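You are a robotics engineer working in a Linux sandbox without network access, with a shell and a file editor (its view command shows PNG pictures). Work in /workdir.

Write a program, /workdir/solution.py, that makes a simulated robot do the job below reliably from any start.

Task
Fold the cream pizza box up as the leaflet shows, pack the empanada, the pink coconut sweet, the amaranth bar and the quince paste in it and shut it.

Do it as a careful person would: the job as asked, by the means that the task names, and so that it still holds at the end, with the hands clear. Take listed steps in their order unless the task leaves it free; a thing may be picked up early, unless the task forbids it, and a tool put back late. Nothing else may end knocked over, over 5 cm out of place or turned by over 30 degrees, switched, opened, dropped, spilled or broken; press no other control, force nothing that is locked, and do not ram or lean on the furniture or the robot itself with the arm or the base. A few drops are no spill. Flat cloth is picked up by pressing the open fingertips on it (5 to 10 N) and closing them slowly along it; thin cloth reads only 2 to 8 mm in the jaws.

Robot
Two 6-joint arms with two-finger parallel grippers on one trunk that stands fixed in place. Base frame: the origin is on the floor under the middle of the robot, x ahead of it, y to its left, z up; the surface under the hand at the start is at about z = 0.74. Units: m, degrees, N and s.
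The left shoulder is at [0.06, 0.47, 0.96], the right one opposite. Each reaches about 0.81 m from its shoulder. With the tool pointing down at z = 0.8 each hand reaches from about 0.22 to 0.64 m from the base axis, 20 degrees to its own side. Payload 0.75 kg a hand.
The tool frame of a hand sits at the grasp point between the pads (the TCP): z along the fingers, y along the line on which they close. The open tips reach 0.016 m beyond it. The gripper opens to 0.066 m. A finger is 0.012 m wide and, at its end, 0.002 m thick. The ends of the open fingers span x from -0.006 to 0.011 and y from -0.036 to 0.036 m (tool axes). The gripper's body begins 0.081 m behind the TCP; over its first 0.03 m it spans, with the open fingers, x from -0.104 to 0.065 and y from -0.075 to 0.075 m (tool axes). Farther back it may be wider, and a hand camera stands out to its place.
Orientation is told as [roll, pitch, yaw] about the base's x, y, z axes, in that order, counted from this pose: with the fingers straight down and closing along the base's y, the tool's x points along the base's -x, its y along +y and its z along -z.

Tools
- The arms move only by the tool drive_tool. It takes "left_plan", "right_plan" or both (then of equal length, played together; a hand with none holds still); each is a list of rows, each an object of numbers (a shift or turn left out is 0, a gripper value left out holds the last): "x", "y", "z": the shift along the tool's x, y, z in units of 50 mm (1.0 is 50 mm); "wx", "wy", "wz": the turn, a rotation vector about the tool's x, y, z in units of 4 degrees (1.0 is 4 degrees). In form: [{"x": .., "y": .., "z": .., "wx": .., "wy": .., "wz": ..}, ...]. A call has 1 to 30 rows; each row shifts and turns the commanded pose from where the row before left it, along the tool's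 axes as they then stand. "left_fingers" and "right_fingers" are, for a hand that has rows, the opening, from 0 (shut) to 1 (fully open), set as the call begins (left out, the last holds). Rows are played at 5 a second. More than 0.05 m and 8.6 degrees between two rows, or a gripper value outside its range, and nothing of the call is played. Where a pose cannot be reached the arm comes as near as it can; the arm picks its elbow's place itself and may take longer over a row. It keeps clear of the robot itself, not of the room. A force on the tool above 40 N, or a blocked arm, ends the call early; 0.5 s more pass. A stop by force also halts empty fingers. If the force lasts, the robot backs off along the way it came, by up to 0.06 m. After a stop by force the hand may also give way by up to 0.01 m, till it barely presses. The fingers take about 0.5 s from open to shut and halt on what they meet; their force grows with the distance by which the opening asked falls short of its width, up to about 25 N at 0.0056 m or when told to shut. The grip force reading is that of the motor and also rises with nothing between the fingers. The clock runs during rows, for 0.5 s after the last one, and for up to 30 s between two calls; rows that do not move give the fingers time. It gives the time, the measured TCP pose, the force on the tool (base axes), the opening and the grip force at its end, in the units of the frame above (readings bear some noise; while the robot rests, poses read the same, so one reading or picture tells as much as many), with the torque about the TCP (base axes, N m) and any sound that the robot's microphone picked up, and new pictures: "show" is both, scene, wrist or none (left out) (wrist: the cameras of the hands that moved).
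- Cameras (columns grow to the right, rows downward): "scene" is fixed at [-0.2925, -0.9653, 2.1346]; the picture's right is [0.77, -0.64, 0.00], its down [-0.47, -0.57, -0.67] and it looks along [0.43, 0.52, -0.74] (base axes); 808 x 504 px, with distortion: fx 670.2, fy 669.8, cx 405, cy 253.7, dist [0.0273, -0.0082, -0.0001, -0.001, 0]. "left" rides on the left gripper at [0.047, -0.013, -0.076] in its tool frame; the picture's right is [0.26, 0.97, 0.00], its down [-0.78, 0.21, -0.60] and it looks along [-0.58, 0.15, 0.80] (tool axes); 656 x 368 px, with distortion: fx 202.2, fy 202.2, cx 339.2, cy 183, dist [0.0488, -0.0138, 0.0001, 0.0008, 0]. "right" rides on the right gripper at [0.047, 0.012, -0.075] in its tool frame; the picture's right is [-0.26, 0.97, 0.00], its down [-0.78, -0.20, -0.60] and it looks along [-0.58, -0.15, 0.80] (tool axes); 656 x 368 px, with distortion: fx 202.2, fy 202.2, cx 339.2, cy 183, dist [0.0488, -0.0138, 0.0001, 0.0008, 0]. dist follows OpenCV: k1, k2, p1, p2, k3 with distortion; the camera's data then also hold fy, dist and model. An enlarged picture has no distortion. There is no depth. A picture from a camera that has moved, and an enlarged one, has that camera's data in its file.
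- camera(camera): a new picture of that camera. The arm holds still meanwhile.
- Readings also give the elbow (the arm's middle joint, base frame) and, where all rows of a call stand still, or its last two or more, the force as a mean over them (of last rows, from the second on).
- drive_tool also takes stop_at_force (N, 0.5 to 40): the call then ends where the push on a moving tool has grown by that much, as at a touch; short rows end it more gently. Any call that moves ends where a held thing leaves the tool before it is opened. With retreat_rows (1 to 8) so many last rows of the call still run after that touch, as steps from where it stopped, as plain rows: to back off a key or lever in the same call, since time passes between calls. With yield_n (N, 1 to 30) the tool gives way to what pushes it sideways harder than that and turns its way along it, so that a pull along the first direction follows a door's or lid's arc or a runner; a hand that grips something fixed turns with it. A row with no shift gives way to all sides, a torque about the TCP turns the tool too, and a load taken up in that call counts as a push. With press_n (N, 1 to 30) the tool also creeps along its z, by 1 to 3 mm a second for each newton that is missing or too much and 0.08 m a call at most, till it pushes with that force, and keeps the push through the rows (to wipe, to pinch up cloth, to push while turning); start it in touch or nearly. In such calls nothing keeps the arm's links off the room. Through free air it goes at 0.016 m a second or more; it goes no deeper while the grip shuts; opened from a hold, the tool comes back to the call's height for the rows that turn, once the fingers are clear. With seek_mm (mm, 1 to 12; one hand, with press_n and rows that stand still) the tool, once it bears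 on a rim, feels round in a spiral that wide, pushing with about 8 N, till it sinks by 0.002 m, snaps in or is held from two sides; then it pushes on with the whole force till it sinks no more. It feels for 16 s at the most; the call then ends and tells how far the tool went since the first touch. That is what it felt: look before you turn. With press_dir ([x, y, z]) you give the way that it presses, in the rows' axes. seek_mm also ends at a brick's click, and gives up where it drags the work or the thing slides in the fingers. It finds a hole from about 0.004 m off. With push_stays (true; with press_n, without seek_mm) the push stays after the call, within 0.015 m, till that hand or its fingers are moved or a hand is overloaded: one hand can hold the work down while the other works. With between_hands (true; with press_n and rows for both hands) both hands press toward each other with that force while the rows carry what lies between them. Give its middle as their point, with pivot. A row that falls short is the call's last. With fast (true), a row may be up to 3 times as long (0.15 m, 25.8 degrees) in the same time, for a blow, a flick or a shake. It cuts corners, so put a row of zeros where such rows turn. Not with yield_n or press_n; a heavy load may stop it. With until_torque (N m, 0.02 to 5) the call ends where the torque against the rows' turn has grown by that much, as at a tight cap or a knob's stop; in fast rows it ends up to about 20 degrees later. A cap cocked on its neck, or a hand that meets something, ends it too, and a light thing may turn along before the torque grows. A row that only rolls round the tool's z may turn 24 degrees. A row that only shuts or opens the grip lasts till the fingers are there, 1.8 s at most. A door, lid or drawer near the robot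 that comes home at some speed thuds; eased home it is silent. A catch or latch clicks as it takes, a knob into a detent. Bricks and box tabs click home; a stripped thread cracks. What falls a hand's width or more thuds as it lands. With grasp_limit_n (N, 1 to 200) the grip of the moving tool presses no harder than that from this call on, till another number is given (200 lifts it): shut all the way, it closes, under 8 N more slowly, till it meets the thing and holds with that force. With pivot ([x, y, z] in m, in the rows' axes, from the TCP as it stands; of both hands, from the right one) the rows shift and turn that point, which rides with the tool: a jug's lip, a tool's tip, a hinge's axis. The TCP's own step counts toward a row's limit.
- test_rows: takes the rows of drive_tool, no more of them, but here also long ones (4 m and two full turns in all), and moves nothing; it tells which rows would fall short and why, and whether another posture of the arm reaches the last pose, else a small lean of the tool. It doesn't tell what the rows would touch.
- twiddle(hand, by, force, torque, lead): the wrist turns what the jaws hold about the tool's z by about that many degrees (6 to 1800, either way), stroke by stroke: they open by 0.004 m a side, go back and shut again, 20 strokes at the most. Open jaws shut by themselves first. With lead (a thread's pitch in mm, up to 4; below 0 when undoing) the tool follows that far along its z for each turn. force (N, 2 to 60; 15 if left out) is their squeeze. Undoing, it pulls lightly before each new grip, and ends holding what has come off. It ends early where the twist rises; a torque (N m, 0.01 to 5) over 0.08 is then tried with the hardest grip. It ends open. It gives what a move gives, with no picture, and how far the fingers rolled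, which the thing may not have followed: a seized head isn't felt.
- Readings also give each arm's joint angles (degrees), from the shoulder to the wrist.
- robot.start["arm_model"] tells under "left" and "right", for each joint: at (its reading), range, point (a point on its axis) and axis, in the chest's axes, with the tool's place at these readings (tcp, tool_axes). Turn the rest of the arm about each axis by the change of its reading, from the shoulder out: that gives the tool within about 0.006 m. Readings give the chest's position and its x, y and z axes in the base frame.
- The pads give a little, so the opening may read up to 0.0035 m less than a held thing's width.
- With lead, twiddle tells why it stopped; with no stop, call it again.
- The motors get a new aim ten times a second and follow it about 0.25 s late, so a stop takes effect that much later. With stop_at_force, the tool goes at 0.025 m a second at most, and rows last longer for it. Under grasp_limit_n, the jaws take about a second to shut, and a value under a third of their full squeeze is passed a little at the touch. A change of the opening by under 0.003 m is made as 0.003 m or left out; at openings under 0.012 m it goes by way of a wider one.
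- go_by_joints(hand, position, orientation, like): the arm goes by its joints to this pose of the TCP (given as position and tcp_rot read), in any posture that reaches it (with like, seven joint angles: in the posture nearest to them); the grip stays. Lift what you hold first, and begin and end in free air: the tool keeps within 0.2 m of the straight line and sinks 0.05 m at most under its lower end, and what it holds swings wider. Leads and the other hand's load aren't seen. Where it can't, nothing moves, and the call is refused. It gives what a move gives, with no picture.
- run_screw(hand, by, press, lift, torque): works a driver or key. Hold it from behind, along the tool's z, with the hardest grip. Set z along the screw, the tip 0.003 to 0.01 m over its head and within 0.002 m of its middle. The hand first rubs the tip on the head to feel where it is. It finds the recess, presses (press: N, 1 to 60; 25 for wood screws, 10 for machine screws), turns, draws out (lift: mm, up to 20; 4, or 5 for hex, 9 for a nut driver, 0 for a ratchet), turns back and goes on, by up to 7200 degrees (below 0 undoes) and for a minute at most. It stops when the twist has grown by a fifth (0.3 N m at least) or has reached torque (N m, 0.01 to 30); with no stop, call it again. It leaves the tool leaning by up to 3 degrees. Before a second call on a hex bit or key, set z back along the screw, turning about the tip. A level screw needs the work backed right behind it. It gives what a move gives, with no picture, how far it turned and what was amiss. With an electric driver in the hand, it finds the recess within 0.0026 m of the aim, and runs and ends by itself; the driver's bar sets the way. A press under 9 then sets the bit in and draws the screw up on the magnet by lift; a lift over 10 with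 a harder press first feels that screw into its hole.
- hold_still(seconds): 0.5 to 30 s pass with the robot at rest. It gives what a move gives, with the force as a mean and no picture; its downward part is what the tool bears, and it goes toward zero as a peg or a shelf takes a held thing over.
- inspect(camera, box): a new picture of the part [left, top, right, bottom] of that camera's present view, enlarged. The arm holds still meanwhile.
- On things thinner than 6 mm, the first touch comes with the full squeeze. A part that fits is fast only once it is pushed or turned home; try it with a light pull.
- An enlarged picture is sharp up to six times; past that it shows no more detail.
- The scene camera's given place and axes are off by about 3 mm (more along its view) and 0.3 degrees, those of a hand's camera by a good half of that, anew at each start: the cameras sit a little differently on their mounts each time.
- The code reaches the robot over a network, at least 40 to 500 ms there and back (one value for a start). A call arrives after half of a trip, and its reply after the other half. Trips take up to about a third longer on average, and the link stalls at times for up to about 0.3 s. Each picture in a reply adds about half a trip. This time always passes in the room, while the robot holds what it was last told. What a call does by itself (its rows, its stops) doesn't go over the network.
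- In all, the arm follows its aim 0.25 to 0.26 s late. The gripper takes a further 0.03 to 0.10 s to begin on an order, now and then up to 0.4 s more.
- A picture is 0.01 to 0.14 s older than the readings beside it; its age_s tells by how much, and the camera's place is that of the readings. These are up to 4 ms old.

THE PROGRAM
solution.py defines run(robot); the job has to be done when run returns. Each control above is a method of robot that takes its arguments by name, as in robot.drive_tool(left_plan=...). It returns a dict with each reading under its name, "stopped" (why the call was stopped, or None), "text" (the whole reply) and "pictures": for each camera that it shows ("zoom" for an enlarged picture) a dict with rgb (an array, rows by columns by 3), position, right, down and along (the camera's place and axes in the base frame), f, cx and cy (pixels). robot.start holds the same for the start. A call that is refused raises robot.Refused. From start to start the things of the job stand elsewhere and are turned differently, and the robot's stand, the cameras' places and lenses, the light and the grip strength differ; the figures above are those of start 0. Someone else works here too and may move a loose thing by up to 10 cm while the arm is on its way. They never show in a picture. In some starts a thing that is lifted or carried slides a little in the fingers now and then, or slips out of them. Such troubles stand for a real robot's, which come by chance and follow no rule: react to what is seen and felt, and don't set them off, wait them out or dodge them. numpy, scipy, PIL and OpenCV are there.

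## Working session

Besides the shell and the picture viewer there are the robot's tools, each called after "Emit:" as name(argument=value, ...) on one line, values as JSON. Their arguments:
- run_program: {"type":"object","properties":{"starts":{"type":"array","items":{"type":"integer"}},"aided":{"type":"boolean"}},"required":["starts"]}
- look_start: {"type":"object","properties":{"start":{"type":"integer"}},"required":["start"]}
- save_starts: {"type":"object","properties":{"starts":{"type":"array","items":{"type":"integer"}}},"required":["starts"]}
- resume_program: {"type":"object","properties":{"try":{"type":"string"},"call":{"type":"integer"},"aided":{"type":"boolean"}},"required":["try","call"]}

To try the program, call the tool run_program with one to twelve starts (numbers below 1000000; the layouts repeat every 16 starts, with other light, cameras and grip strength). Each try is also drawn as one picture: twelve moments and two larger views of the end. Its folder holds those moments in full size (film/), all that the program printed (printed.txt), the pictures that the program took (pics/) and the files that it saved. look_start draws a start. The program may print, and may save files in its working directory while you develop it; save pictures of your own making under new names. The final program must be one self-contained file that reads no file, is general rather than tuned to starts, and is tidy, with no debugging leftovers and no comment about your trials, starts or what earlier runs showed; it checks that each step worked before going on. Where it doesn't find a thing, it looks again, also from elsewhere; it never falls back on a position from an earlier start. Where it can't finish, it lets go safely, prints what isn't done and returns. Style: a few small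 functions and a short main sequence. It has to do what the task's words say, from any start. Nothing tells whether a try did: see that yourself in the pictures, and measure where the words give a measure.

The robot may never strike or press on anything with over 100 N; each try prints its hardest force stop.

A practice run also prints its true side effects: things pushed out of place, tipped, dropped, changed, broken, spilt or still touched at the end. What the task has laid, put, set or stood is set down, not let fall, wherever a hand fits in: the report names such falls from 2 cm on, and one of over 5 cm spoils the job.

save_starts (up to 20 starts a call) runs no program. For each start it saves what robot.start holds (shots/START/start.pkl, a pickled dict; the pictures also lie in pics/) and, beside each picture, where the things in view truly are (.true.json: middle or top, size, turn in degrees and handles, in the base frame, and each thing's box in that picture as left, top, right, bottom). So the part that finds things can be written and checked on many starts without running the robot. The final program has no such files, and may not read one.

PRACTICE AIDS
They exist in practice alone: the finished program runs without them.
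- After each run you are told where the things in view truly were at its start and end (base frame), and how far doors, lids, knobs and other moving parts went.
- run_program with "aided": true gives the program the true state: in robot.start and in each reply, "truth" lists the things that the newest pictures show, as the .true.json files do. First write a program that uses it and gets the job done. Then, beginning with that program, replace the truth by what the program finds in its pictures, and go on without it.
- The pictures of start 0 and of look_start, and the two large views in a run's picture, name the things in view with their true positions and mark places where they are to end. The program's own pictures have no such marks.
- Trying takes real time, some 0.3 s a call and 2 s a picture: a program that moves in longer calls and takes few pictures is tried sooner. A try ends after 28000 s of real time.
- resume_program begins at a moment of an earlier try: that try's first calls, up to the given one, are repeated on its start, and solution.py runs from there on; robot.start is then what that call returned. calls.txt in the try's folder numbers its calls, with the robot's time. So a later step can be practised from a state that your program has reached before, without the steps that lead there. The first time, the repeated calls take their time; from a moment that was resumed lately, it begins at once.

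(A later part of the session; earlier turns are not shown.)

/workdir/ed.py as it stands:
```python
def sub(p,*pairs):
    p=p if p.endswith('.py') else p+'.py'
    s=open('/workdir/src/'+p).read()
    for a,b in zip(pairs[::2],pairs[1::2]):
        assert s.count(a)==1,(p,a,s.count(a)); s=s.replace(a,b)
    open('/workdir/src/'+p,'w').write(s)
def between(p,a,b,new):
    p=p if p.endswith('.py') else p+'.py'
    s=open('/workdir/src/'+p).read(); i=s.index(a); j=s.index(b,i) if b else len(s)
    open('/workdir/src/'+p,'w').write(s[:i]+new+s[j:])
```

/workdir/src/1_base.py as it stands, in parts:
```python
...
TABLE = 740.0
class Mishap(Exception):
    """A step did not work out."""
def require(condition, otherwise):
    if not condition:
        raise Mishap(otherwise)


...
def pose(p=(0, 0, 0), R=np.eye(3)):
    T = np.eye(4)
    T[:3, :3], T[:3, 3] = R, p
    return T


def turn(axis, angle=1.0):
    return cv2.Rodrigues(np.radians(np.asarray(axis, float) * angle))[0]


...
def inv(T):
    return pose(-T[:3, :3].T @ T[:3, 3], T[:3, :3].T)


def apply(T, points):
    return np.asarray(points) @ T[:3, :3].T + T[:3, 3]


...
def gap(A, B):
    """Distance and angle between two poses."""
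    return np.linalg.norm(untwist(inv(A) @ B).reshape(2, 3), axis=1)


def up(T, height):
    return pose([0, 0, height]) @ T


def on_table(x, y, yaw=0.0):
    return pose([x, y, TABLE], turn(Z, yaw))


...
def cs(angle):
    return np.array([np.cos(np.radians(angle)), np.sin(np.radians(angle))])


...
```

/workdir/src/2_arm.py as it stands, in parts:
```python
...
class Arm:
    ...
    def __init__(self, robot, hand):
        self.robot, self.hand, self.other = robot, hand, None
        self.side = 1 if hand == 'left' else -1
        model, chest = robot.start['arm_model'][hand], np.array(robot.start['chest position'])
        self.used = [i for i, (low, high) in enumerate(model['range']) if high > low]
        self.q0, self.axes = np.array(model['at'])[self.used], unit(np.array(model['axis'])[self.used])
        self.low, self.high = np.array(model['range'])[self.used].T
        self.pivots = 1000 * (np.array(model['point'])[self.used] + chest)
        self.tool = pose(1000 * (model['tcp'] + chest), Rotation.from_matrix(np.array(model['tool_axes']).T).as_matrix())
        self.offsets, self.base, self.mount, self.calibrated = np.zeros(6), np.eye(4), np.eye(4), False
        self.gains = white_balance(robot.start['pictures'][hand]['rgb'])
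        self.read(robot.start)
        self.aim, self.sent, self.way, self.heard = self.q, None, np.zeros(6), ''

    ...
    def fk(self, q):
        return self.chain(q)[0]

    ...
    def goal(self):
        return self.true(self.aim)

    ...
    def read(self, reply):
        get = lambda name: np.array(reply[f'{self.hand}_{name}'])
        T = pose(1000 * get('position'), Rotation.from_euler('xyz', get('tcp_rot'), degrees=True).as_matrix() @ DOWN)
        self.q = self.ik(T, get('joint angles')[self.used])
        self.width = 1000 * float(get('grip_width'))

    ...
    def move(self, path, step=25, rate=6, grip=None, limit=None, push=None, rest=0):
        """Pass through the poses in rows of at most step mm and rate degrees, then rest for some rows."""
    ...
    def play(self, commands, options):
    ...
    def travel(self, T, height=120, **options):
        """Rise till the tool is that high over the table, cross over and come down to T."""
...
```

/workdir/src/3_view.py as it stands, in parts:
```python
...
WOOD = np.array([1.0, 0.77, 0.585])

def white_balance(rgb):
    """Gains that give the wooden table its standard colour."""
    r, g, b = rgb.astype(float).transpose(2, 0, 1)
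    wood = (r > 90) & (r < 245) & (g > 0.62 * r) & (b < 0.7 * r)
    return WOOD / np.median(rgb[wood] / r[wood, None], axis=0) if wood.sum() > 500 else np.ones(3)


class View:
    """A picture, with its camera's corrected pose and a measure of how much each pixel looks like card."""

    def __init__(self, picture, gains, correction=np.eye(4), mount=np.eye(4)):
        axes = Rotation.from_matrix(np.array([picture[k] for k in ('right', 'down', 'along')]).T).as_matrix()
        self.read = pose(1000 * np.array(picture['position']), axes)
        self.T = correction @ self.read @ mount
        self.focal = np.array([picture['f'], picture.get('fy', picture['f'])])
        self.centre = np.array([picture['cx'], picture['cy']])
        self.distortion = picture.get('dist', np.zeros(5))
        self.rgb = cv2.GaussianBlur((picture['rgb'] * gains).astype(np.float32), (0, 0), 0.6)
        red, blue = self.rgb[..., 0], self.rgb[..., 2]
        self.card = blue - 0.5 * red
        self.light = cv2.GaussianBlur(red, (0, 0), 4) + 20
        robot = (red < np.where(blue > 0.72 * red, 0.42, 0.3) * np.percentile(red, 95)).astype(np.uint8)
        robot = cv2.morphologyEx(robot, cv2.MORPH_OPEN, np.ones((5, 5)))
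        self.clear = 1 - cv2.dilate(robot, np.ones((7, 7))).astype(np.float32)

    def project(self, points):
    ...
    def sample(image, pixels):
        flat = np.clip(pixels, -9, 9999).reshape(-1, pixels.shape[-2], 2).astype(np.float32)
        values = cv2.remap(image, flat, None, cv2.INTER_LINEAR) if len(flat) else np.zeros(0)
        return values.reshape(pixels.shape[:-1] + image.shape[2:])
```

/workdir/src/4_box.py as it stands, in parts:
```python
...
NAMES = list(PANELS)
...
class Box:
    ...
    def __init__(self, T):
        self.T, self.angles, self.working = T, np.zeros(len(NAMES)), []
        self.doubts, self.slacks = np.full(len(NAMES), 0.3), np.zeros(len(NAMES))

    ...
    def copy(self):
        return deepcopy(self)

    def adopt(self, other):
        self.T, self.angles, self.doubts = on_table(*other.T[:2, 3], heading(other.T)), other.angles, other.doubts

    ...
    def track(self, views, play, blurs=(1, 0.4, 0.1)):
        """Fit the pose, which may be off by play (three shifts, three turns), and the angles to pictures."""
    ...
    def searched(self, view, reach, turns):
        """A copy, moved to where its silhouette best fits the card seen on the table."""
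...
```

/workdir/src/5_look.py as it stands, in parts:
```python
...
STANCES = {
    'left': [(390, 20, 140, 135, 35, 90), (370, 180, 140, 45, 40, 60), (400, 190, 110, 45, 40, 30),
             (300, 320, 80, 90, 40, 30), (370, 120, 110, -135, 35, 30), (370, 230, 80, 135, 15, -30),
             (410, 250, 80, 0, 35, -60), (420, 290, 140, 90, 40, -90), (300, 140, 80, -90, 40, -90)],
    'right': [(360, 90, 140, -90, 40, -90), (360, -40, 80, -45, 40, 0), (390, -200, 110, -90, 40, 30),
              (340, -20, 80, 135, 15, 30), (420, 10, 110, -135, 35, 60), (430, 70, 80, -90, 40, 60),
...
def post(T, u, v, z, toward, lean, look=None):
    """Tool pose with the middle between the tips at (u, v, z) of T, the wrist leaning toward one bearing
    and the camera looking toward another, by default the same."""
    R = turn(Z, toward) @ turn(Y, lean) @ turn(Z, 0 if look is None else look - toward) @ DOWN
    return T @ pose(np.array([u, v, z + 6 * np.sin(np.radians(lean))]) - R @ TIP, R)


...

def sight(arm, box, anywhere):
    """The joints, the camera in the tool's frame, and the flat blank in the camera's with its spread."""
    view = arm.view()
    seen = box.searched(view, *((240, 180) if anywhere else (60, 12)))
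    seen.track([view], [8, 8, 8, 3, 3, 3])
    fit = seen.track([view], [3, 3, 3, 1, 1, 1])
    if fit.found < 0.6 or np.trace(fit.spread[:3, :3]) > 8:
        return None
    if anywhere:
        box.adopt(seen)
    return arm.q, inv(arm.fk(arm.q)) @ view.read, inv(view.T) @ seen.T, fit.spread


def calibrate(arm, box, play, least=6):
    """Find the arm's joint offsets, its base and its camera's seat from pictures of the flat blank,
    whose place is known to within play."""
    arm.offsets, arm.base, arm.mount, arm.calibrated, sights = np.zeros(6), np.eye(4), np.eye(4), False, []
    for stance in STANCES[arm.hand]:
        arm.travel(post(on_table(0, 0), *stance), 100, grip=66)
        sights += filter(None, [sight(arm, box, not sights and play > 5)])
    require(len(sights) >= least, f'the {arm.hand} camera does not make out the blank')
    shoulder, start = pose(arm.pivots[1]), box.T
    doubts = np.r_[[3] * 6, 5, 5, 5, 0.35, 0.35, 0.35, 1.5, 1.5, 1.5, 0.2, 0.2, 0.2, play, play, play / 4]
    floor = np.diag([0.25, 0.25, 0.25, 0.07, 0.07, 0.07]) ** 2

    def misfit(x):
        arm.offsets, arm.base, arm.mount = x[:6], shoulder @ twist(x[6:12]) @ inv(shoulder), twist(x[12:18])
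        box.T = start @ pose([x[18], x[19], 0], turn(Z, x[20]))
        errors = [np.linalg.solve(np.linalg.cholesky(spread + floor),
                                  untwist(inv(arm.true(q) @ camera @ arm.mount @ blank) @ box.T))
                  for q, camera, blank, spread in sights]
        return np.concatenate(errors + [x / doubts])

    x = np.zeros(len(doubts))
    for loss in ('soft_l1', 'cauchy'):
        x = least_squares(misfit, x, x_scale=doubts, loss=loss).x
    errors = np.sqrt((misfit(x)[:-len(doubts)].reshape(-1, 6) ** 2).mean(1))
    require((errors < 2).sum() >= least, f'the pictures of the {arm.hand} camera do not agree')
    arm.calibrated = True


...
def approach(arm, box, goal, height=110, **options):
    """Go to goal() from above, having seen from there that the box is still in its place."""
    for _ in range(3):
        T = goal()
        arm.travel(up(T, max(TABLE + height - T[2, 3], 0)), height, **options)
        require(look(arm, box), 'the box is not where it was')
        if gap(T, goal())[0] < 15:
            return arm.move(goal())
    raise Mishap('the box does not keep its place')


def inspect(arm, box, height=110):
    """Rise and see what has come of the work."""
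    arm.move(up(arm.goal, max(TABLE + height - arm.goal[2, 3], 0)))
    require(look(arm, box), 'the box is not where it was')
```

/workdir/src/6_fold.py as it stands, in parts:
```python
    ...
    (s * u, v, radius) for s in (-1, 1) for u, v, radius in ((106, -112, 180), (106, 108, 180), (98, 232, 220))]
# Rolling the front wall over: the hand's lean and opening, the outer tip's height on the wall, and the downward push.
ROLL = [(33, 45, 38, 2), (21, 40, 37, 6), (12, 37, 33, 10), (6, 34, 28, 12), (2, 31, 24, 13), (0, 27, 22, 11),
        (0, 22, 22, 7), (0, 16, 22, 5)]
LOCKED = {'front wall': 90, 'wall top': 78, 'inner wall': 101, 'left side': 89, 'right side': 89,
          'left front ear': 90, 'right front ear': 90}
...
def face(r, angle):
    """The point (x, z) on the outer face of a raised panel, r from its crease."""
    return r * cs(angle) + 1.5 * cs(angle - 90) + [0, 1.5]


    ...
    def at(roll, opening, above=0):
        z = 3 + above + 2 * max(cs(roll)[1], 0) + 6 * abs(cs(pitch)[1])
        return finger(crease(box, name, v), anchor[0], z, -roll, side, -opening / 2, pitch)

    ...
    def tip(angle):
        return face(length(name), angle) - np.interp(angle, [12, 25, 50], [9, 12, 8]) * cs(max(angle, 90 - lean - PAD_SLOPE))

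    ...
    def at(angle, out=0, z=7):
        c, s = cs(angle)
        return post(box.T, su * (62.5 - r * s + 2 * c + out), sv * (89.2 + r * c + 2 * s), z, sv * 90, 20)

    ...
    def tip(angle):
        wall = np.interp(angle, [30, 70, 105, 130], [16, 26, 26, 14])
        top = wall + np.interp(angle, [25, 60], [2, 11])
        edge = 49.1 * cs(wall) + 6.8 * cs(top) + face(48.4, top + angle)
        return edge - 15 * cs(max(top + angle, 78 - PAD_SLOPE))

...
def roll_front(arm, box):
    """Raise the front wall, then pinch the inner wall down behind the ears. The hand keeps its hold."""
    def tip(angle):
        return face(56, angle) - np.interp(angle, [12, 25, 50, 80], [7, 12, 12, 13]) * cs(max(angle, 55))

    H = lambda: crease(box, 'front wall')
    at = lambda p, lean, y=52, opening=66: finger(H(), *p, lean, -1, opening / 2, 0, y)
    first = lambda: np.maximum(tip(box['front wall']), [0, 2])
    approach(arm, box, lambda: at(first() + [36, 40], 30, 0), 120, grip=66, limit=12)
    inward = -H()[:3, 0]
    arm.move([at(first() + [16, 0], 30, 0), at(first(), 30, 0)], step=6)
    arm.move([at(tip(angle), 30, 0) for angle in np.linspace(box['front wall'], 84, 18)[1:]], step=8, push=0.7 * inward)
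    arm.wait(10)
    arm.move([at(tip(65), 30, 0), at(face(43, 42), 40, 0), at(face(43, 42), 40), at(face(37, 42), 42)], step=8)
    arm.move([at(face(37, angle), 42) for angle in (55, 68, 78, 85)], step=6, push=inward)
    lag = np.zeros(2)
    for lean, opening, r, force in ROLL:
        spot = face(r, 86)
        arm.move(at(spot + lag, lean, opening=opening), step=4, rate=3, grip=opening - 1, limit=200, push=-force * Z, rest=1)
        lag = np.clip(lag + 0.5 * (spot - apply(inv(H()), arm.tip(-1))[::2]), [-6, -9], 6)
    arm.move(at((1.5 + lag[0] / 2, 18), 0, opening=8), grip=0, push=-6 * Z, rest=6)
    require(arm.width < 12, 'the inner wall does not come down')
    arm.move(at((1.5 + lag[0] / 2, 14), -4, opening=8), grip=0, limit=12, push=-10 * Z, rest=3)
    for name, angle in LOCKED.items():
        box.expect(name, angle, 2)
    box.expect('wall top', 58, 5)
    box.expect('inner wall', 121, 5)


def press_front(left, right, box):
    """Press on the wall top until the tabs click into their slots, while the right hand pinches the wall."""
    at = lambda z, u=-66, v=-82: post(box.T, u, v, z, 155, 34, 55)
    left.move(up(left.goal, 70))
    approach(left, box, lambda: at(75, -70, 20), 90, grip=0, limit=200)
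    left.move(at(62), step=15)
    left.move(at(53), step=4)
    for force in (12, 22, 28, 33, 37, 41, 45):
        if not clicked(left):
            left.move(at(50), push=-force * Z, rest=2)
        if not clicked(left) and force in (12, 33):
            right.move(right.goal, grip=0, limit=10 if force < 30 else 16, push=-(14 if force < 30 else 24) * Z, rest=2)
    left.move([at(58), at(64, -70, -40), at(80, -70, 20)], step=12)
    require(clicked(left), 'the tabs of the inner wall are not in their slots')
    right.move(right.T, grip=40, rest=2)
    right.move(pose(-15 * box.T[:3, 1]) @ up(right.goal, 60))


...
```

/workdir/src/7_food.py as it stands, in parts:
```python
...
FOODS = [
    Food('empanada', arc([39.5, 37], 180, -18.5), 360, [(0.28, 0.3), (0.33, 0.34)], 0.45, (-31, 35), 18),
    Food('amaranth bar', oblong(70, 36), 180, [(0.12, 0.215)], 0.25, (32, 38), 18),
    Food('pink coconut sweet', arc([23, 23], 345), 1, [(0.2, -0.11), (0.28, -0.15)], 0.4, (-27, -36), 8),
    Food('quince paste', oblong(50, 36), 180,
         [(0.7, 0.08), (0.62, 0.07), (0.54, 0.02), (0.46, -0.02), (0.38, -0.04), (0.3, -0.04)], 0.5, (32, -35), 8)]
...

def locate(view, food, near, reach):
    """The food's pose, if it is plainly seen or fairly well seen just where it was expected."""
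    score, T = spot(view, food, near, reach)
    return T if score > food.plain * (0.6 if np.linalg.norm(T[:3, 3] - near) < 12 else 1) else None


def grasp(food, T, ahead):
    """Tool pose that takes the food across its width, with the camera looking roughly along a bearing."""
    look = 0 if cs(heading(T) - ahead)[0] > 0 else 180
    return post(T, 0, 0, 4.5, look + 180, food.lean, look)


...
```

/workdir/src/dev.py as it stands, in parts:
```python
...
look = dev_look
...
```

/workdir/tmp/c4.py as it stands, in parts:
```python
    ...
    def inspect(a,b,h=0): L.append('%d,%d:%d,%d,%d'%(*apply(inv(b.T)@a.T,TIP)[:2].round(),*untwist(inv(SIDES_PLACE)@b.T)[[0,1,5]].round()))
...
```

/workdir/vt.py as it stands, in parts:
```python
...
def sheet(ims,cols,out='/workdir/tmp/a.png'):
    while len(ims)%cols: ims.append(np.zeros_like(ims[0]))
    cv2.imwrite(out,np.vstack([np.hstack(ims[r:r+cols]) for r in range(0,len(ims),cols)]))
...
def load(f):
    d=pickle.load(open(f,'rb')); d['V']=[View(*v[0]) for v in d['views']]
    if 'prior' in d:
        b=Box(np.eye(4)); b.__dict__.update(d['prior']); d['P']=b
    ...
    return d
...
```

View /workdir/tmp/a.png

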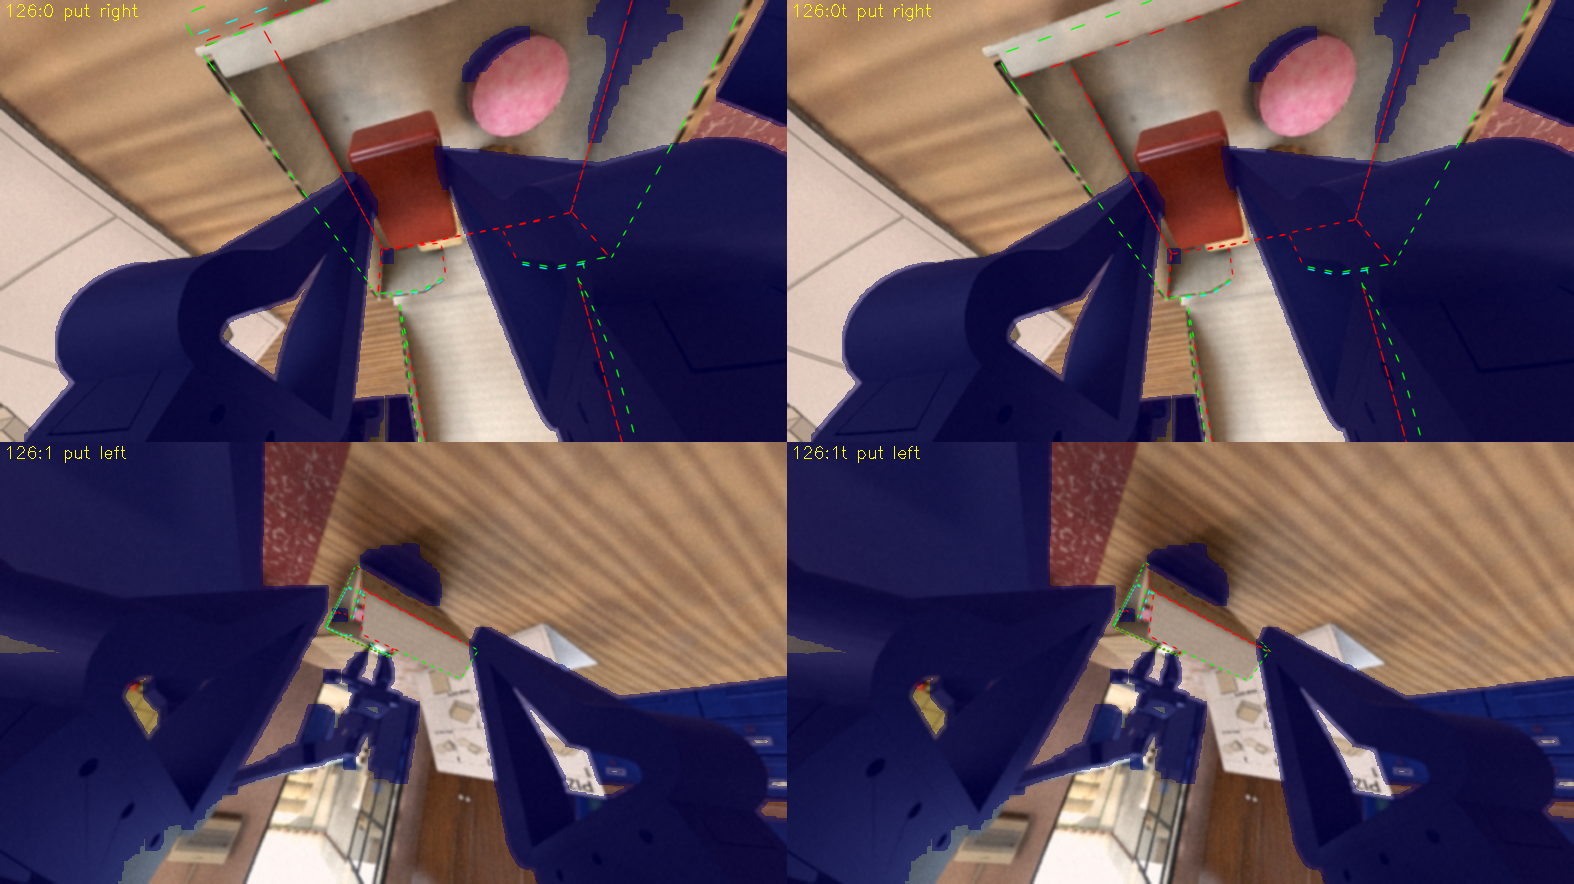

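```bash
cd /workdir && cat ed.py && cat > tmp/e.py <<'EOF'
from ed import *
# ---- white balance from the calibration pictures
between('3_view', "def white_balance(rgb):", "class View:", '''def white_balance(views):
    """Gains that give the wooden table its standard colour, from pictures of it with the blank on it."""
    ground, colours = np.stack(np.meshgrid(np.arange(290, 590, 4.0), np.arange(-140, 400, 4.0), [TABLE]), -1)[:, :, 0], []
    for view in views:
        pixels = view.project(ground)
        colour, ahead = view.sample(view.raw, pixels), apply(inv(view.T), ground)[..., 2] > 25
        colours.append(colour[ahead & (view.sample(view.clear, pixels) > 0.99) & (colour.max(-1) < 245) & (colour[..., 0] > 50)])
    colours = np.vstack(colours)
    require(len(colours) > 1000, 'the table is not seen')
    colours /= colours[:, :1]
    blue, split = colours[:, 2], np.median(colours[:, 2])
    for _ in range(8):
        split = (np.median(blue[blue < split]) + np.median(blue[blue >= split])) / 2
    return WOOD / np.median(colours[blue < split], axis=0)


''')
sub('3_view', """        self.rgb = cv2.GaussianBlur((picture['rgb'] * gains).astype(np.float32), (0, 0), 0.6)
""", """        self.raw = cv2.GaussianBlur(picture['rgb'].astype(np.float32), (0, 0), 0.6)
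        self.balance(gains)

    def balance(self, gains):
        self.rgb = (self.raw * gains).astype(np.float32)
""")
sub('2_arm', "self.gains = white_balance(robot.start['pictures'][hand]['rgb'])", "self.gains = np.ones(3)")
between('5_look', "def sight(arm, box, anywhere):", "    require(len(sights) >= least", '''def sight(arm, q, view, box, anywhere):
    """The joints, the camera in the tool's frame, and the flat blank in the camera's with its spread."""
    view.balance(arm.gains)
    seen = box.searched(view, *((240, 180) if anywhere else (60, 12)))
    seen.track([view], [8, 8, 8, 3, 3, 3])
    fit = seen.track([view], [3, 3, 3, 1, 1, 1])
    if fit.found < 0.6 or np.trace(fit.spread[:3, :3]) > 8:
        return None
    if anywhere:
        box.adopt(seen)
    return q, inv(arm.fk(q)) @ view.read, inv(view.T) @ seen.T, fit.spread


def calibrate(arm, box, play, least=6):
    """Find the arm's joint offsets, its base and its camera's seat and colour from pictures of the flat blank,
    whose place is known to within play."""
    arm.offsets, arm.base, arm.mount, arm.calibrated, shots, sights = np.zeros(6), np.eye(4), np.eye(4), False, [], []
    for stance in STANCES[arm.hand]:
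        arm.travel(post(on_table(0, 0), *stance), 100, grip=66)
        shots.append((arm.q, arm.view()))
    arm.gains = white_balance([view for _, view in shots])
    for q, view in shots:
        sights += filter(None, [sight(arm, q, view, box, not sights and play > 5)])
''')
sub('5_look', '''    """Rise and see what has come of the work."""
    arm.move(up(arm.goal, max(TABLE + height - arm.goal[2, 3], 0)))
    require(look(arm, box), 'the box is not where it was')
''', '''    """Rise and see what has come of the work; rise further if the box is not made out."""
    for rise in (max(TABLE + height - arm.goal[2, 3], 0), 50):
        arm.move(up(arm.goal, rise))
        if look(arm, box):
            return
    raise Mishap('the box is not where it was')


def confirm(arm, box):
    """Look from too near to measure well: keep the belief unless the box has plainly been moved."""
    before, found = box.copy(), look(arm, box)
    if (gap(box.T, before.T) < (11, 4)).all():
        box.adopt(before)
    return found
''', """        require(look(arm, box), 'the box is not where it was')
        if gap(T, goal())[0] < 15:
            return arm.move(goal())
""", """        inspect(arm, box, 0)
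        if gap(T, goal())[0] < 15:
            return arm.move([up(goal(), max(TABLE + height - goal()[2, 3], 0)), goal()])
""")
# ---- roll
between('6_fold', "# Rolling the front wall over", "LOCKED =", '''# Rolling the front wall over: the hand's lean and opening, the outer tip's x and z, and the downward push.
ROLL = [(33, 45, 5, 36, 3), (18, 42, 7, 36, 6), (8, 37, 8, 33, 10), (2, 33, 8, 28, 12), (0, 28, 7, 23, 13),
        (0, 23, 5, 22, 10), (0, 20, 3.5, 22, 7), (0, 15, 3, 22, 5)]
''')
between('6_fold', "    arm.move([at(tip(65), 30, 0), at(face(43, 42)", "    require(arm.width < 12, 'the inner wall", '''    arm.move([at(tip(65), 30, 0), at(face(43, 42), 40, 0), at(face(43, 42), 40), at(face(34, 42), 42)], step=8)
    arm.move([at(face(34, angle), 42) for angle in (55, 68, 78, 85)], step=6, push=inward)
    for rows, out in ((ROLL, 0), (ROLL[2:], 3), (ROLL[2:], 5)):
        lag = np.zeros(2)
        for lean, opening, x, z, force in rows:
            spot = np.array([x + out * (opening > 25), z])
            arm.move(at(spot + lag, lean, opening=opening), step=4, rate=3, grip=opening - 1, limit=200, push=-force * Z, rest=1)
            lag = np.clip(lag + 0.5 * (spot - apply(inv(H()), arm.tip(-1))[::2]), [-6, -9], 6)
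        arm.move(at((1.5 + lag[0] / 2, 18), 0, opening=8), grip=0, push=-6 * Z, rest=6)
        if arm.width < 12:
            break
''')
sub('6_fold', "push=-(14 if force < 30 else 24) * Z", "push=-(14 if force < 30 else 20) * Z")
sub('4_box', """its slack, by which it may change between two looks, and which panels are being worked on.\"\"\"""",
 """its slack, by which it may change between two looks, which panels are being worked on and what it holds.\"\"\"""",
 "self.T, self.angles, self.working = T, np.zeros(len(NAMES)), []", "self.T, self.angles, self.working, self.contents = T, np.zeros(len(NAMES)), [], set()")
EOF
PYTHONPATH=. python3 tmp/e.py && echo done; cat vt.py | head -30; cat tmp/fd.py | head -30
```

```text
def sub(p,*pairs):
    p=p if p.endswith('.py') else p+'.py'
    s=open('/workdir/src/'+p).read()
    for a,b in zip(pairs[::2],pairs[1::2]):
        assert s.count(a)==1,(p,a,s.count(a)); s=s.replace(a,b)
    open('/workdir/src/'+p,'w').write(s)
def between(p,a,b,new):
    p=p if p.endswith('.py') else p+'.py'
    s=open('/workdir/src/'+p).read(); i=s.index(a); j=s.index(b,i) if b else len(s)
    open('/workdir/src/'+p,'w').write(s[:i]+new+s[j:])
done
"""Offline helpers for the tracker."""
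import pickle,sys,time,glob,json
for f in sorted(glob.glob('/workdir/src/[1-5]_*.py')): exec(compile(open(f).read(),f,'exec'))
np.set_printoptions(precision=1,suppress=True,linewidth=200)
def tname(n): return 'cream pizza box '+{'flap':'lid flap','left wing':'left lid wing','right wing':'right lid wing'}.get(n,n)
SH=dict(zip(NAMES,'- FW WT IW BW LID LF SL FL BL WL SR FR BR WR'.split()))
def overlay(view,box,s=2):
    im=cv2.resize(view.rgb.clip(0,255).astype(np.uint8)[...,::-1],None,fx=s,fy=s,interpolation=cv2.INTER_CUBIC).copy()
    m=cv2.resize(view.clear,None,fx=s,fy=s)<0.5; im[m]=im[m]//2+np.array([50,0,0],np.uint8)
    panel,mid,half,across,kind=box.outline(view.T[:3,3])
    ok=apply(inv(view.T),mid)[:,2]>25
    for a,b,k in zip(view.project(mid-0.4*half)[ok],view.project(mid+0.4*half)[ok],kind[ok]):
        if np.abs(a).max()<2000: cv2.line(im,tuple(np.round(((a+.5)*s-.5)*16).astype(int)),tuple(np.round(((b+.5)*s-.5)*16).astype(int)),{1:(0,255,0),0:(0,0,255),-1:(255,255,0)}[k],1,cv2.LINE_AA,4)
    return im
def sheet(ims,cols,out='/workdir/tmp/a.png'):
    while len(ims)%cols: ims.append(np.zeros_like(ims[0]))
    cv2.imwrite(out,np.vstack([np.hstack(ims[r:r+cols]) for r in range(0,len(ims),cols)]))
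class FakeArm:
    def __init__(s,v,o=None): s.v=v; s.other=o; s.calibrated=v is not None
    def view(s): return s.v
def load(f):
    d=pickle.load(open(f,'rb')); d['V']=[View(*v[0]) for v in d['views']]
    if 'prior' in d:
        b=Box(np.eye(4)); b.__dict__.update(d['prior']); d['P']=b
        t=b.copy(); t.T=d['G']@d['true']; t.angles=d['A'].copy(); d['TB']=t
    return d
def relook(d,box=None):
    b=(box or d['P']).copy(); a=FakeArm(d['V'][0],FakeArm(d["V"][1] if len(d["V"])>1 else None)); ok=look(a,b,*d['args'][0],**d['args'][1]); return ok,b
"""dataset of food views: (tag, picture, gains, C, mount, {food: pose})"""
exec(open('/workdir/vt.py').read()); exec(open('/workdir/src/7_food.py').read())
import os
def truth_pose(t,G=np.eye(4)): return G@pose([1000*t['centre'][0],1000*t['centre'][1],1000*t['foot_top_z'][0]],turn(Z,t['yaw']))
def starts():
    for s in sorted(os.listdir('/workdir/shots'),key=int):
        st=pickle.load(open(f'/workdir/shots/{s}/start.pkl','rb')); p=st['pictures']['right']
        d=json.load(open(f'/workdir/shots/{s}/pics/000_right.true.json')); T={t['name']:t for t in d['things']}
        yield s,p,white_balance(p['rgb']),T
if __name__=='__main__':
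    ims=[]
    for s,p,g,T in starts():
        if 'sweets board' not in T: continue
        b=T['sweets board']['box']; c=np.array([(b[0]+b[2])//2,(b[1]+b[3])//2]); x,y=np.clip(c-[82,60],0,[656-164,368-120])
        im=(p['rgb']*g).clip(0,255).astype(np.uint8)[y:y+120,x:x+164,::-1].copy(); cv2.putText(im,s,(2,10),0,.35,(0,255,255)); ims.append(im)
    print(len(ims)); sheet(ims[:56],8)
```

```bash
cd /workdir && cat > tmp/e.py <<'EOF'
from ed import *
sub('5_look', """        inspect(arm, box, 0)
        if gap(T, goal())[0] < 15:
            return arm.move([up(goal(), max(TABLE + height - goal()[2, 3], 0)), goal()])
""", """        if not look(arm, box):
            inspect(arm, box, height + 40)
        if gap(T, goal())[0] < 15:
            return arm.move(goal())
""")
between('7_food', "def locate(view, food, near, reach):", "def grasp(", '''def locate(view, food, near, reach):
    """The food's pose, if it is fairly well seen just where it was expected or plainly seen within reach of that."""
    score, T = spot(view, food, near, 24)
    if score > 0.6 * food.plain and np.linalg.norm(T[:3, 3] - near) < 12:
        return T
    score, T = spot(view, food, near, reach)
    return T if score > food.plain else None


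''')
EOF
PYTHONPATH=. python3 tmp/e.py && cat > fv2.py <<'EOF'
"""fv2.py RUNS: true/false food scores with new gains"""
exec(open('/workdir/vt.py').read()); exec(open('/workdir/src/7_food.py').read())
from collections import defaultdict
from multiprocessing import Pool
def false_score(v,food,near,reach,R):
    global likeness
    l0=likeness
    def masked(view,f):
        l=l0(view,f); pts=np.vstack([view.project(apply(R,np.insert(food.top*1.15,2,z,axis=1))) for z in (0,21)])
        if (apply(inv(view.T),R[:3,3])[2]>25): cv2.fillConvexPoly(l,cv2.convexHull(pts.clip(-3000,3000).astype(np.int32)),0)
        return l
    likeness=masked; s=spot(v,food,near,reach); likeness=l0; return s
def one(r):
    fs=sorted(glob.glob(r+'/data/*cal.pkl')); out=[]
    if len(fs)<2: return out
    d=pickle.load(open(fs[-1],'rb')); g=white_balance([View(*v[0]) for v in d['views']])
    for f in sorted(glob.glob(r+'/data/*food.pkl')):
        d=pickle.load(open(f,'rb')); food=[x for x in FOODS if x.name==d['food']][0]; t=d['truth'].get(food.name)
        if t is None: continue
        R=d['G']@pose([1000*t['centre'][0],1000*t['centre'][1],1000*t['foot_top_z'][0]],turn(Z,t['yaw'])); p,_,C,m=d['views'][-1][0]; v=View(p,g,C,m); near=np.r_[d['near'],749][:3]
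        inreach=np.abs(R[:2,3]-near[:2]).max()<d['reach']; px=v.project(R[:3,3]+14*Z); vis=v.sample(v.clear,v.project(apply(R,np.insert(food.top*.7,2,20,axis=1)))[None]).mean()
        ts,T=spot(v,food,np.r_[R[:2,3],near[2]],10); fsx,F=false_score(v,food,near,d['reach'],R)
        out.append((r.split('/')[3][:3]+r.split('start')[1]+':'+f.split('/')[-1][:3],d['tag']+('0' if d['reach']>200 else ''),food.name[:4],ts if inreach and vis>.9 else np.nan,fsx,np.linalg.norm((T-R)[:2,3])))
    return out
if __name__=='__main__':
    runs=[r for a in sys.argv[1:] for r in sorted(glob.glob(f'/workdir/runs/{a}*'))]
    rows=sum(Pool(2).map(one,runs),[]); G=defaultdict(list)
    for r in rows: G[r[2],r[1]].append(r)
    for k in sorted(G):
        t=sorted([r for r in G[k] if r[3]==r[3]],key=lambda r:r[3]); f=sorted(G[k],key=lambda r:-r[4])
        print(*k,len(t),'true',*['%.2f(%s)'%(r[3],r[0]) for r in t[:2]],'med %.2f'%np.median([r[3] for r in t] or [0]),'| false',*['%.2f(%s)'%(r[4],r[0]) for r in f[:2]],'err %.1f'%np.percentile([r[5] for r in t] or [0],90))
EOF
time python3 fv2.py 059 061 063 067
```

```text
amar hover 9 true 0.33(06720:110) 0.38(0619:116) med 0.51 | false 0.28(05910:104) 0.24(05910:103) err 5.7
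amar hover0 26 true 0.41(06724:145) 0.42(06724:164) med 0.50 | false 0.28(06724:171) 0.28(06724:142) err 7.2
amar packed 26 true 0.66(06720:114) 0.68(05911:144) med 0.73 | false 0.26(06724:106) 0.24(06724:096) err 2.0
amar put 6 true 0.45(06716:117) 0.54(06315:123) med 0.57 | false 0.09(06720:113) 0.08(06315:123) err 4.2
empa hover 9 true 0.80(05911:136) 0.81(06724:110) med 0.83 | false 0.10(05911:136) 0.09(05910:098) err 3.1
empa hover0 9 true 0.66(06716:107) 0.74(06729:113) med 0.80 | false 0.19(06724:109) 0.17(06315:113) err 4.5
empa packed 29 true 0.79(05911:172) 0.80(05911:162) med 0.84 | false 0.24(06720:099) 0.20(06724:105) err 4.5
empa put 7 true 0.70(06724:113) 0.72(06315:117) med 0.74 | false 0.03(06720:107) 0.02(06716:111) err 6.3
pink hover 11 true 0.52(06726:118) 0.59(05911:146) med 0.71 | false 0.00(06720:152) 0.00(06720:178) err 2.0
pink hover0 8 true 0.66(05911:145) 0.67(06720:151) med 0.74 | false 0.25(06720:115) 0.00(06726:117) err 6.3
pink packed 31 true 0.32(06716:134) 0.33(06720:146) med 0.56 | false 0.63(06729:140) 0.62(06720:185) err 4.5
pink put 6 true 0.71(06315:129) 0.72(06716:123) med 0.79 | false 0.00(06720:121) 0.00(0619:125) err 7.3
quin hover 11 true 0.55(06315:132) 0.79(05910:146) med 0.86 | false 0.54(05911:167) 0.50(05910:146) err 2.8
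quin hover0 11 true 0.71(06720:123) 0.79(05911:150) med 0.86 | false 0.36(05910:129) 0.35(06726:124) err 5.7
quin packed 31 true 0.26(05911:175) 0.28(06720:133) med 0.49 | false 0.71(06716:130) 0.55(05910:117) err 0.0
quin put 4 true 0.61(06729:135) 0.62(0619:131) med 0.64 | false 0.27(06716:129) 0.22(06315:135) err 8.0
real	0m54.411s
user	1m33.217s
sys	0m4.880s
```

```bash
cd /workdir && cat > tmp/fs.py <<'EOF'
exec(open('/workdir/fv2.py').read().split("if __name__")[0])
ims=[]
for a in sys.argv[1:]:
    r,n=a.split(':'); r=f'/workdir/runs/{r[:3]}_start{r[3:]}'
    d=pickle.load(open(sorted(glob.glob(r+'/data/*cal.pkl'))[-1],'rb')); g=white_balance([View(*v[0]) for v in d['views']])
    d=pickle.load(open(f'{r}/data/{n}_food.pkl','rb')); p,_,C,m=d['views'][-1][0]; v=View(p,g,C,m); txt=a
    for x in FOODS[1:]:
        t=d['truth'][x.name]; R=d['G']@pose([1000*t['centre'][0],1000*t['centre'][1],1000*t['foot_top_z'][0]],turn(Z,t['yaw']))
        pts=np.array([k*q for q in x.top for k in (.2,.4,.6,.8)]); px=v.project(apply(R,np.insert(pts,2,20,axis=1)))[None]; c=v.sample(v.rgb,px)[0][v.sample(v.clear,px)[0]>.9]
        if len(c):
            tt=np.c_[c[:,0]-c[:,1],c[:,1]-c[:,2]]/c[:,:1]; txt+=' | %s R%d %s..%s'%(x.name[:4],np.median(c[:,0]),*(100*np.percentile(tt,[15,85],axis=0)).round().astype(int))
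    print(txt); im=v.rgb.clip(0,255).astype(np.uint8)[:300,100:560,::-1].copy(); cv2.putText(im,a,(3,14),0,.5,(0,255,255)); ims.append(im)
sheet(ims,3)
EOF
python3 tmp/fs.py 06729:140 06716:130 06716:134 05911:175 05911:167 06315:132 06720:133 06720:110 06724:171
```

```text
06729:140 | amar R213 [12 19]..[13 20] | pink R237 [ 24 -16]..[ 32 -12] | quin R179 [ 21 -17]..[39 -8]
06716:130 | amar R235 [11 22]..[12 23] | pink R221 [ 31 -10]..[37 -5] | quin R161 [48  3]..[58  5]
06716:134 | amar R248 [11 22]..[12 23] | pink R239 [ 28 -11]..[34 -6] | quin R211 [20 -8]..[40 -3]
05911:175 | amar R254 [ 6 21]..[10 22] | pink R248 [ 24 -12]..[35 -8] | quin R254 [ 4 -4]..[23  2]
05911:167 | amar R254 [ 5 21]..[10 22] | pink R211 [ 30 -10]..[39 -6] | quin R173 [35 -4]..[56  5]
06315:132 | quin R138 [ 30 -13]..[56 -1]
06720:133 | amar R254 [ 6 21]..[11 23] | pink R252 [ 23 -16]..[34 -9] | quin R239 [ 10 -11]..[30 -7]
06720:110 | amar R204 [11 20]..[18 24] | pink R245 [ 21 -16]..[28 -1] | quin R169 [48 -1]..[58  5]
06724:171 | amar R191 [11 20]..[12 21] | pink R228 [ 21 -10]..[26 -4] | quin R160 [62  7]..[66  9]
```

View /workdir/tmp/a.png

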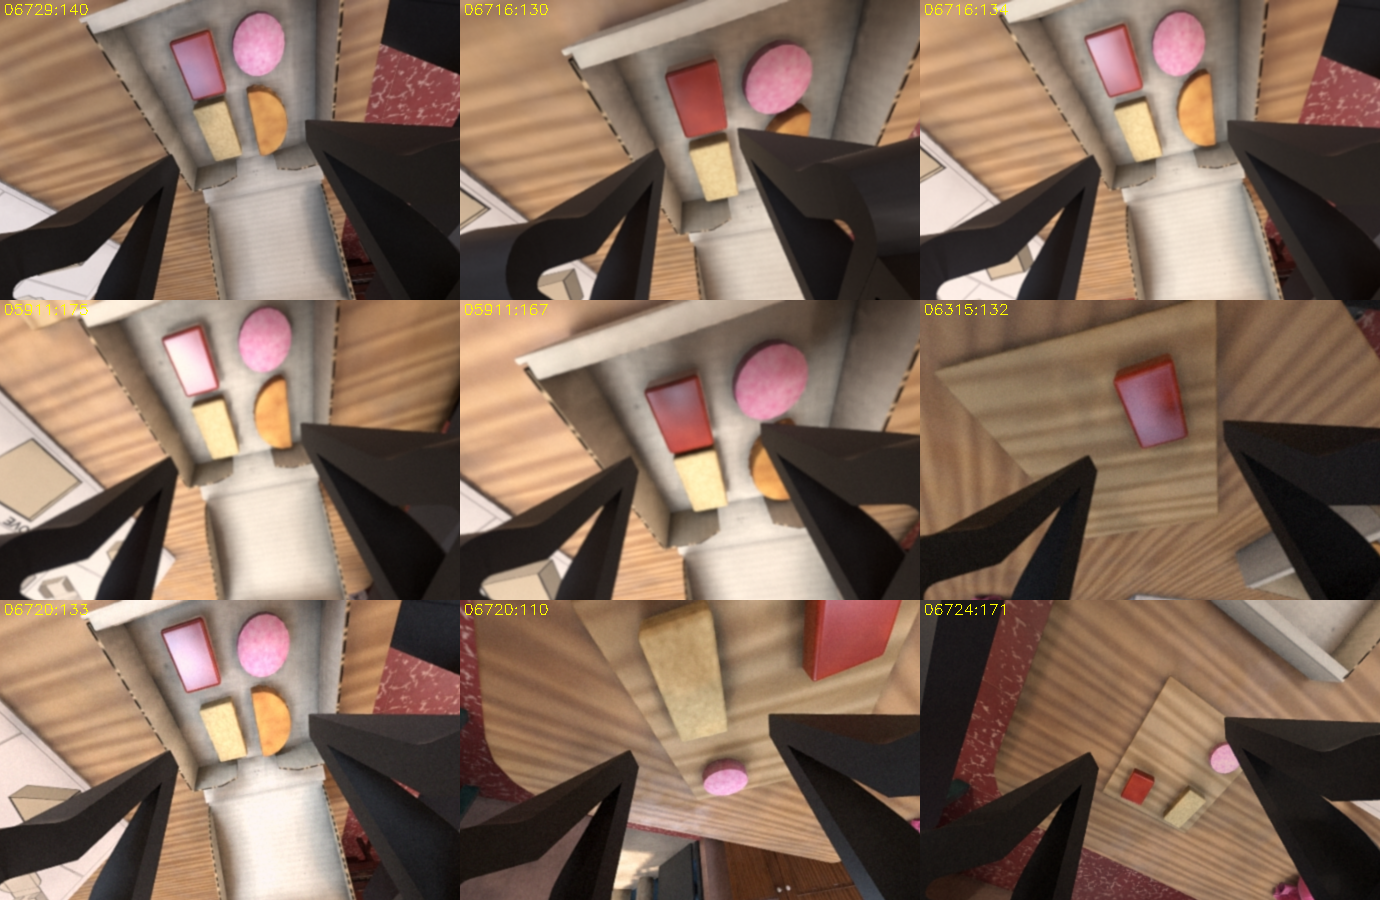

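```bash
cd /workdir && cat > tmp/fr.py <<'EOF'
exec(open('/workdir/fv2.py').read().split("if __name__")[0])
O=defaultdict(list)
for r in [r for a in sys.argv[1:] for r in sorted(glob.glob(f'/workdir/runs/{a}*'))]:
    fs=sorted(glob.glob(r+'/data/*cal.pkl'))
    if len(fs)<2: continue
    d=pickle.load(open(fs[-1],'rb')); g=white_balance([View(*v[0]) for v in d['views']])
    for f in sorted(glob.glob(r+'/data/*food.pkl')):
        d=pickle.load(open(f,'rb')); p,_,C,m=d['views'][-1][0]; v=View(p,g,C,m)
        for x in FOODS[2:]:
            t=d['truth'].get(x.name)
            if t is None: continue
            R=d['G']@pose([1000*t['centre'][0],1000*t['centre'][1],1000*t['foot_top_z'][0]],turn(Z,t['yaw']))
            gr=np.stack(np.meshgrid(np.arange(-26,27,1.),np.arange(-26,27,1.),[14]),-1).reshape(-1,3); gr=gr[np.linalg.norm(gr[:,:2],axis=1)<26]
            P=apply(R,gr)
            if apply(inv(v.T),P)[:,2].min()<25: continue
            px=v.project(P)[None]; c=v.sample(v.rgb,px)[0]; ok=v.sample(v.clear,px)[0]>.9
            if ok.mean()<.85: continue
            t1=(c[:,0]-c[:,1])/(c[:,0]+2); t2=(c[:,1]-c[:,2])/(c[:,0]+2); red=ok&(t1-t2>.12)&(t2<.2)
            if red.mean()<.3: continue
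            O[x.name[:4],'box' if R[2,3]<745 else 'board'].append((np.percentile(t1[red],90),np.percentile((t1+t2)[red],85),np.percentile(c[red,1],10)/np.percentile(v.rgb[...,0],80),r[14:17]+r.split('start')[1]+':'+f[-12:-9]))
for k in sorted(O):
    print(k,len(O[k]))
    for i in range(3):
        s=sorted(O[k],key=lambda a:a[i]); print('   ',*['%.2f(%s)'%(a[i],a[3]) for a in s[:2]+s[len(s)//20:len(s)//20+1]+s[len(s)//2:len(s)//2+1]+s[-1-len(s)//20:-len(s)//20]+s[-2:]])
EOF
python3 tmp/fr.py 059 061 063 067
```

```text
('pink', 'board') 55
    0.29(06720:117) 0.29(06724:145) 0.29(06724:164) 0.33(06724:115) 0.38(06315:114) 0.42(06720:104)
    0.14(0619:125) 0.16(06720:121) 0.16(06729:129) 0.24(06729:125) 0.28(06716:119) 0.34(06720:104)
    0.42(06720:104) 0.48(06716:123) 0.50(06315:129) 0.64(06724:110) 0.78(06729:119) 0.83(06726:106)
('pink', 'box') 114
    0.33(06720:151) 0.33(06729:138) 0.33(06729:130) 0.36(06315:139) 0.40(05911:167) 0.41(06716:129)
    0.18(06729:130) 0.19(06729:138) 0.20(0619:126) 0.27(06315:141) 0.34(06720:127) 0.35(06716:129)
    0.34(06716:129) 0.35(06716:130) 0.40(05910:117) 0.54(05910:141) 0.69(06729:140) 0.69(06729:141)
('quin', 'board') 67
    0.52(06729:120) 0.53(06716:126) 0.53(06720:109) 0.66(06724:171) 0.69(05911:146) 0.69(05910:098)
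    0.53(06720:103) 0.54(06720:109) 0.55(06720:115) 0.75(0619:109) 0.80(05911:146) 0.81(05910:098)
    0.16(05911:141) 0.17(05910:103) 0.19(06716:114) 0.30(06726:124) 0.36(06315:113) 0.39(06716:126)
('quin', 'box') 104
    0.40(06720:130) 0.40(06720:131) 0.41(06720:142) 0.49(05910:141) 0.64(06720:151) 0.64(06720:177)
    0.34(06720:130) 0.34(06720:131) 0.36(06720:142) 0.42(05910:119) 0.72(06720:151) 0.72(06720:177)
    0.20(06720:152) 0.21(06720:178) 0.27(06716:130) 0.42(05910:141) 0.47(05910:153) 0.47(05910:154)
```

```bash
cd /workdir && cat > tmp/fb.py <<'EOF'
exec(open('/workdir/fv2.py').read().split("if __name__")[0])
for r in [r for a in sys.argv[1:] for r in sorted(glob.glob(f'/workdir/runs/{a}*'))]:
    fs=sorted(glob.glob(r+'/data/*cal.pkl')); A,B,E=[],[],[]
    if len(fs)<2: continue
    d=pickle.load(open(fs[-1],'rb')); g=white_balance([View(*v[0]) for v in d['views']])
    for f in sorted(glob.glob(r+'/data/*food.pkl')):
        d=pickle.load(open(f,'rb')); p,_,C,m=d['views'][-1][0]; v=View(p,g,C,m); x=FOODS[1]; t=d['truth'].get(x.name)
        if t is None or d['tag']!='hover' or t['foot_top_z'][0]<.746: continue
        R=d['G']@pose([1000*t['centre'][0],1000*t['centre'][1],1000*t['foot_top_z'][0]],turn(Z,t['yaw'])); rgb=cv2.GaussianBlur(v.rgb,(0,0),1)
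        for L,pts,z in ((A,np.random.uniform(-1,1,(300,2))*[30,14],19),(B,np.array([cs(a)*[52,38] for a in range(0,360,2)]),0)):
            P=apply(R,np.insert(pts,2,z,axis=1)); px=v.project(P)[None]; c=v.sample(rgb,px)[0][v.sample(v.clear,px)[0]>.9]; L.append(np.c_[np.c_[c[:,0]-c[:,1],c[:,1]-c[:,2]]/(c[:,:1]+2)*100,c[:,0]])
    if A: print(r[14:],g.round(2).tolist(),'bar',*np.percentile(np.vstack(A),[10,50,90],axis=0).round().astype(int),'board',*np.percentile(np.vstack(B),[10,50,90],axis=0).round().astype(int))
EOF
python3 tmp/fb.py 057 058 059 061 063 067
```

```text
058_start5 [1.0, 1.02, 1.05] bar [ 11  20 143] [ 12  21 153] [ 13  22 168] board [ 14  17 114] [ 17  19 128] [ 21  21 143]
059_start10 [1.0, 1.01, 0.98] bar [ 12  22 178] [ 13  23 214] [ 16  24 248] board [ 15  20 118] [ 18  21 166] [ 22  22 197]
059_start11 [1.0, 0.99, 0.95] bar [  9  21 240] [ 11  22 245] [ 13  23 255] board [ 16  18 185] [ 18  19 210] [ 20  22 236]
061_start9 [1.0, 0.99, 0.96] bar [ 10  19 160] [ 10  20 181] [ 11  21 187] board [ 13  17 127] [ 15  18 142] [ 18  19 159]
063_start15 [1.0, 0.92, 0.91] bar [ 11  20 157] [ 13  21 191] [ 14  22 205] board [ 13  17 132] [ 17  19 154] [ 21  20 178]
067_start16 [1.0, 0.98, 0.92] bar [ 11  22 223] [ 12  23 234] [ 13  23 249] board [ 17  18 170] [ 18  19 191] [ 20  21 222]
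067_start20 [1.0, 0.97, 0.97] bar [ 11  20 192] [ 13  21 232] [ 17  23 237] board [ 15  17 160] [ 18  18 183] [ 21  20 204]
067_start24 [1.0, 0.86, 0.76] bar [ 11  20 183] [ 11  21 197] [ 14  22 215] board [ 13  16 135] [ 16  18 157] [ 20  19 181]
067_start26 [1.0, 0.99, 0.99] bar [ 11  20 191] [ 13  21 207] [ 15  23 213] board [ 15  18 142] [ 17  19 159] [ 20  20 181]
067_start29 [1.0, 0.97, 0.97] bar [ 11  19 187] [ 12  20 211] [ 13  20 227] board [ 13  17 152] [ 16  19 167] [ 19  20 197]
```

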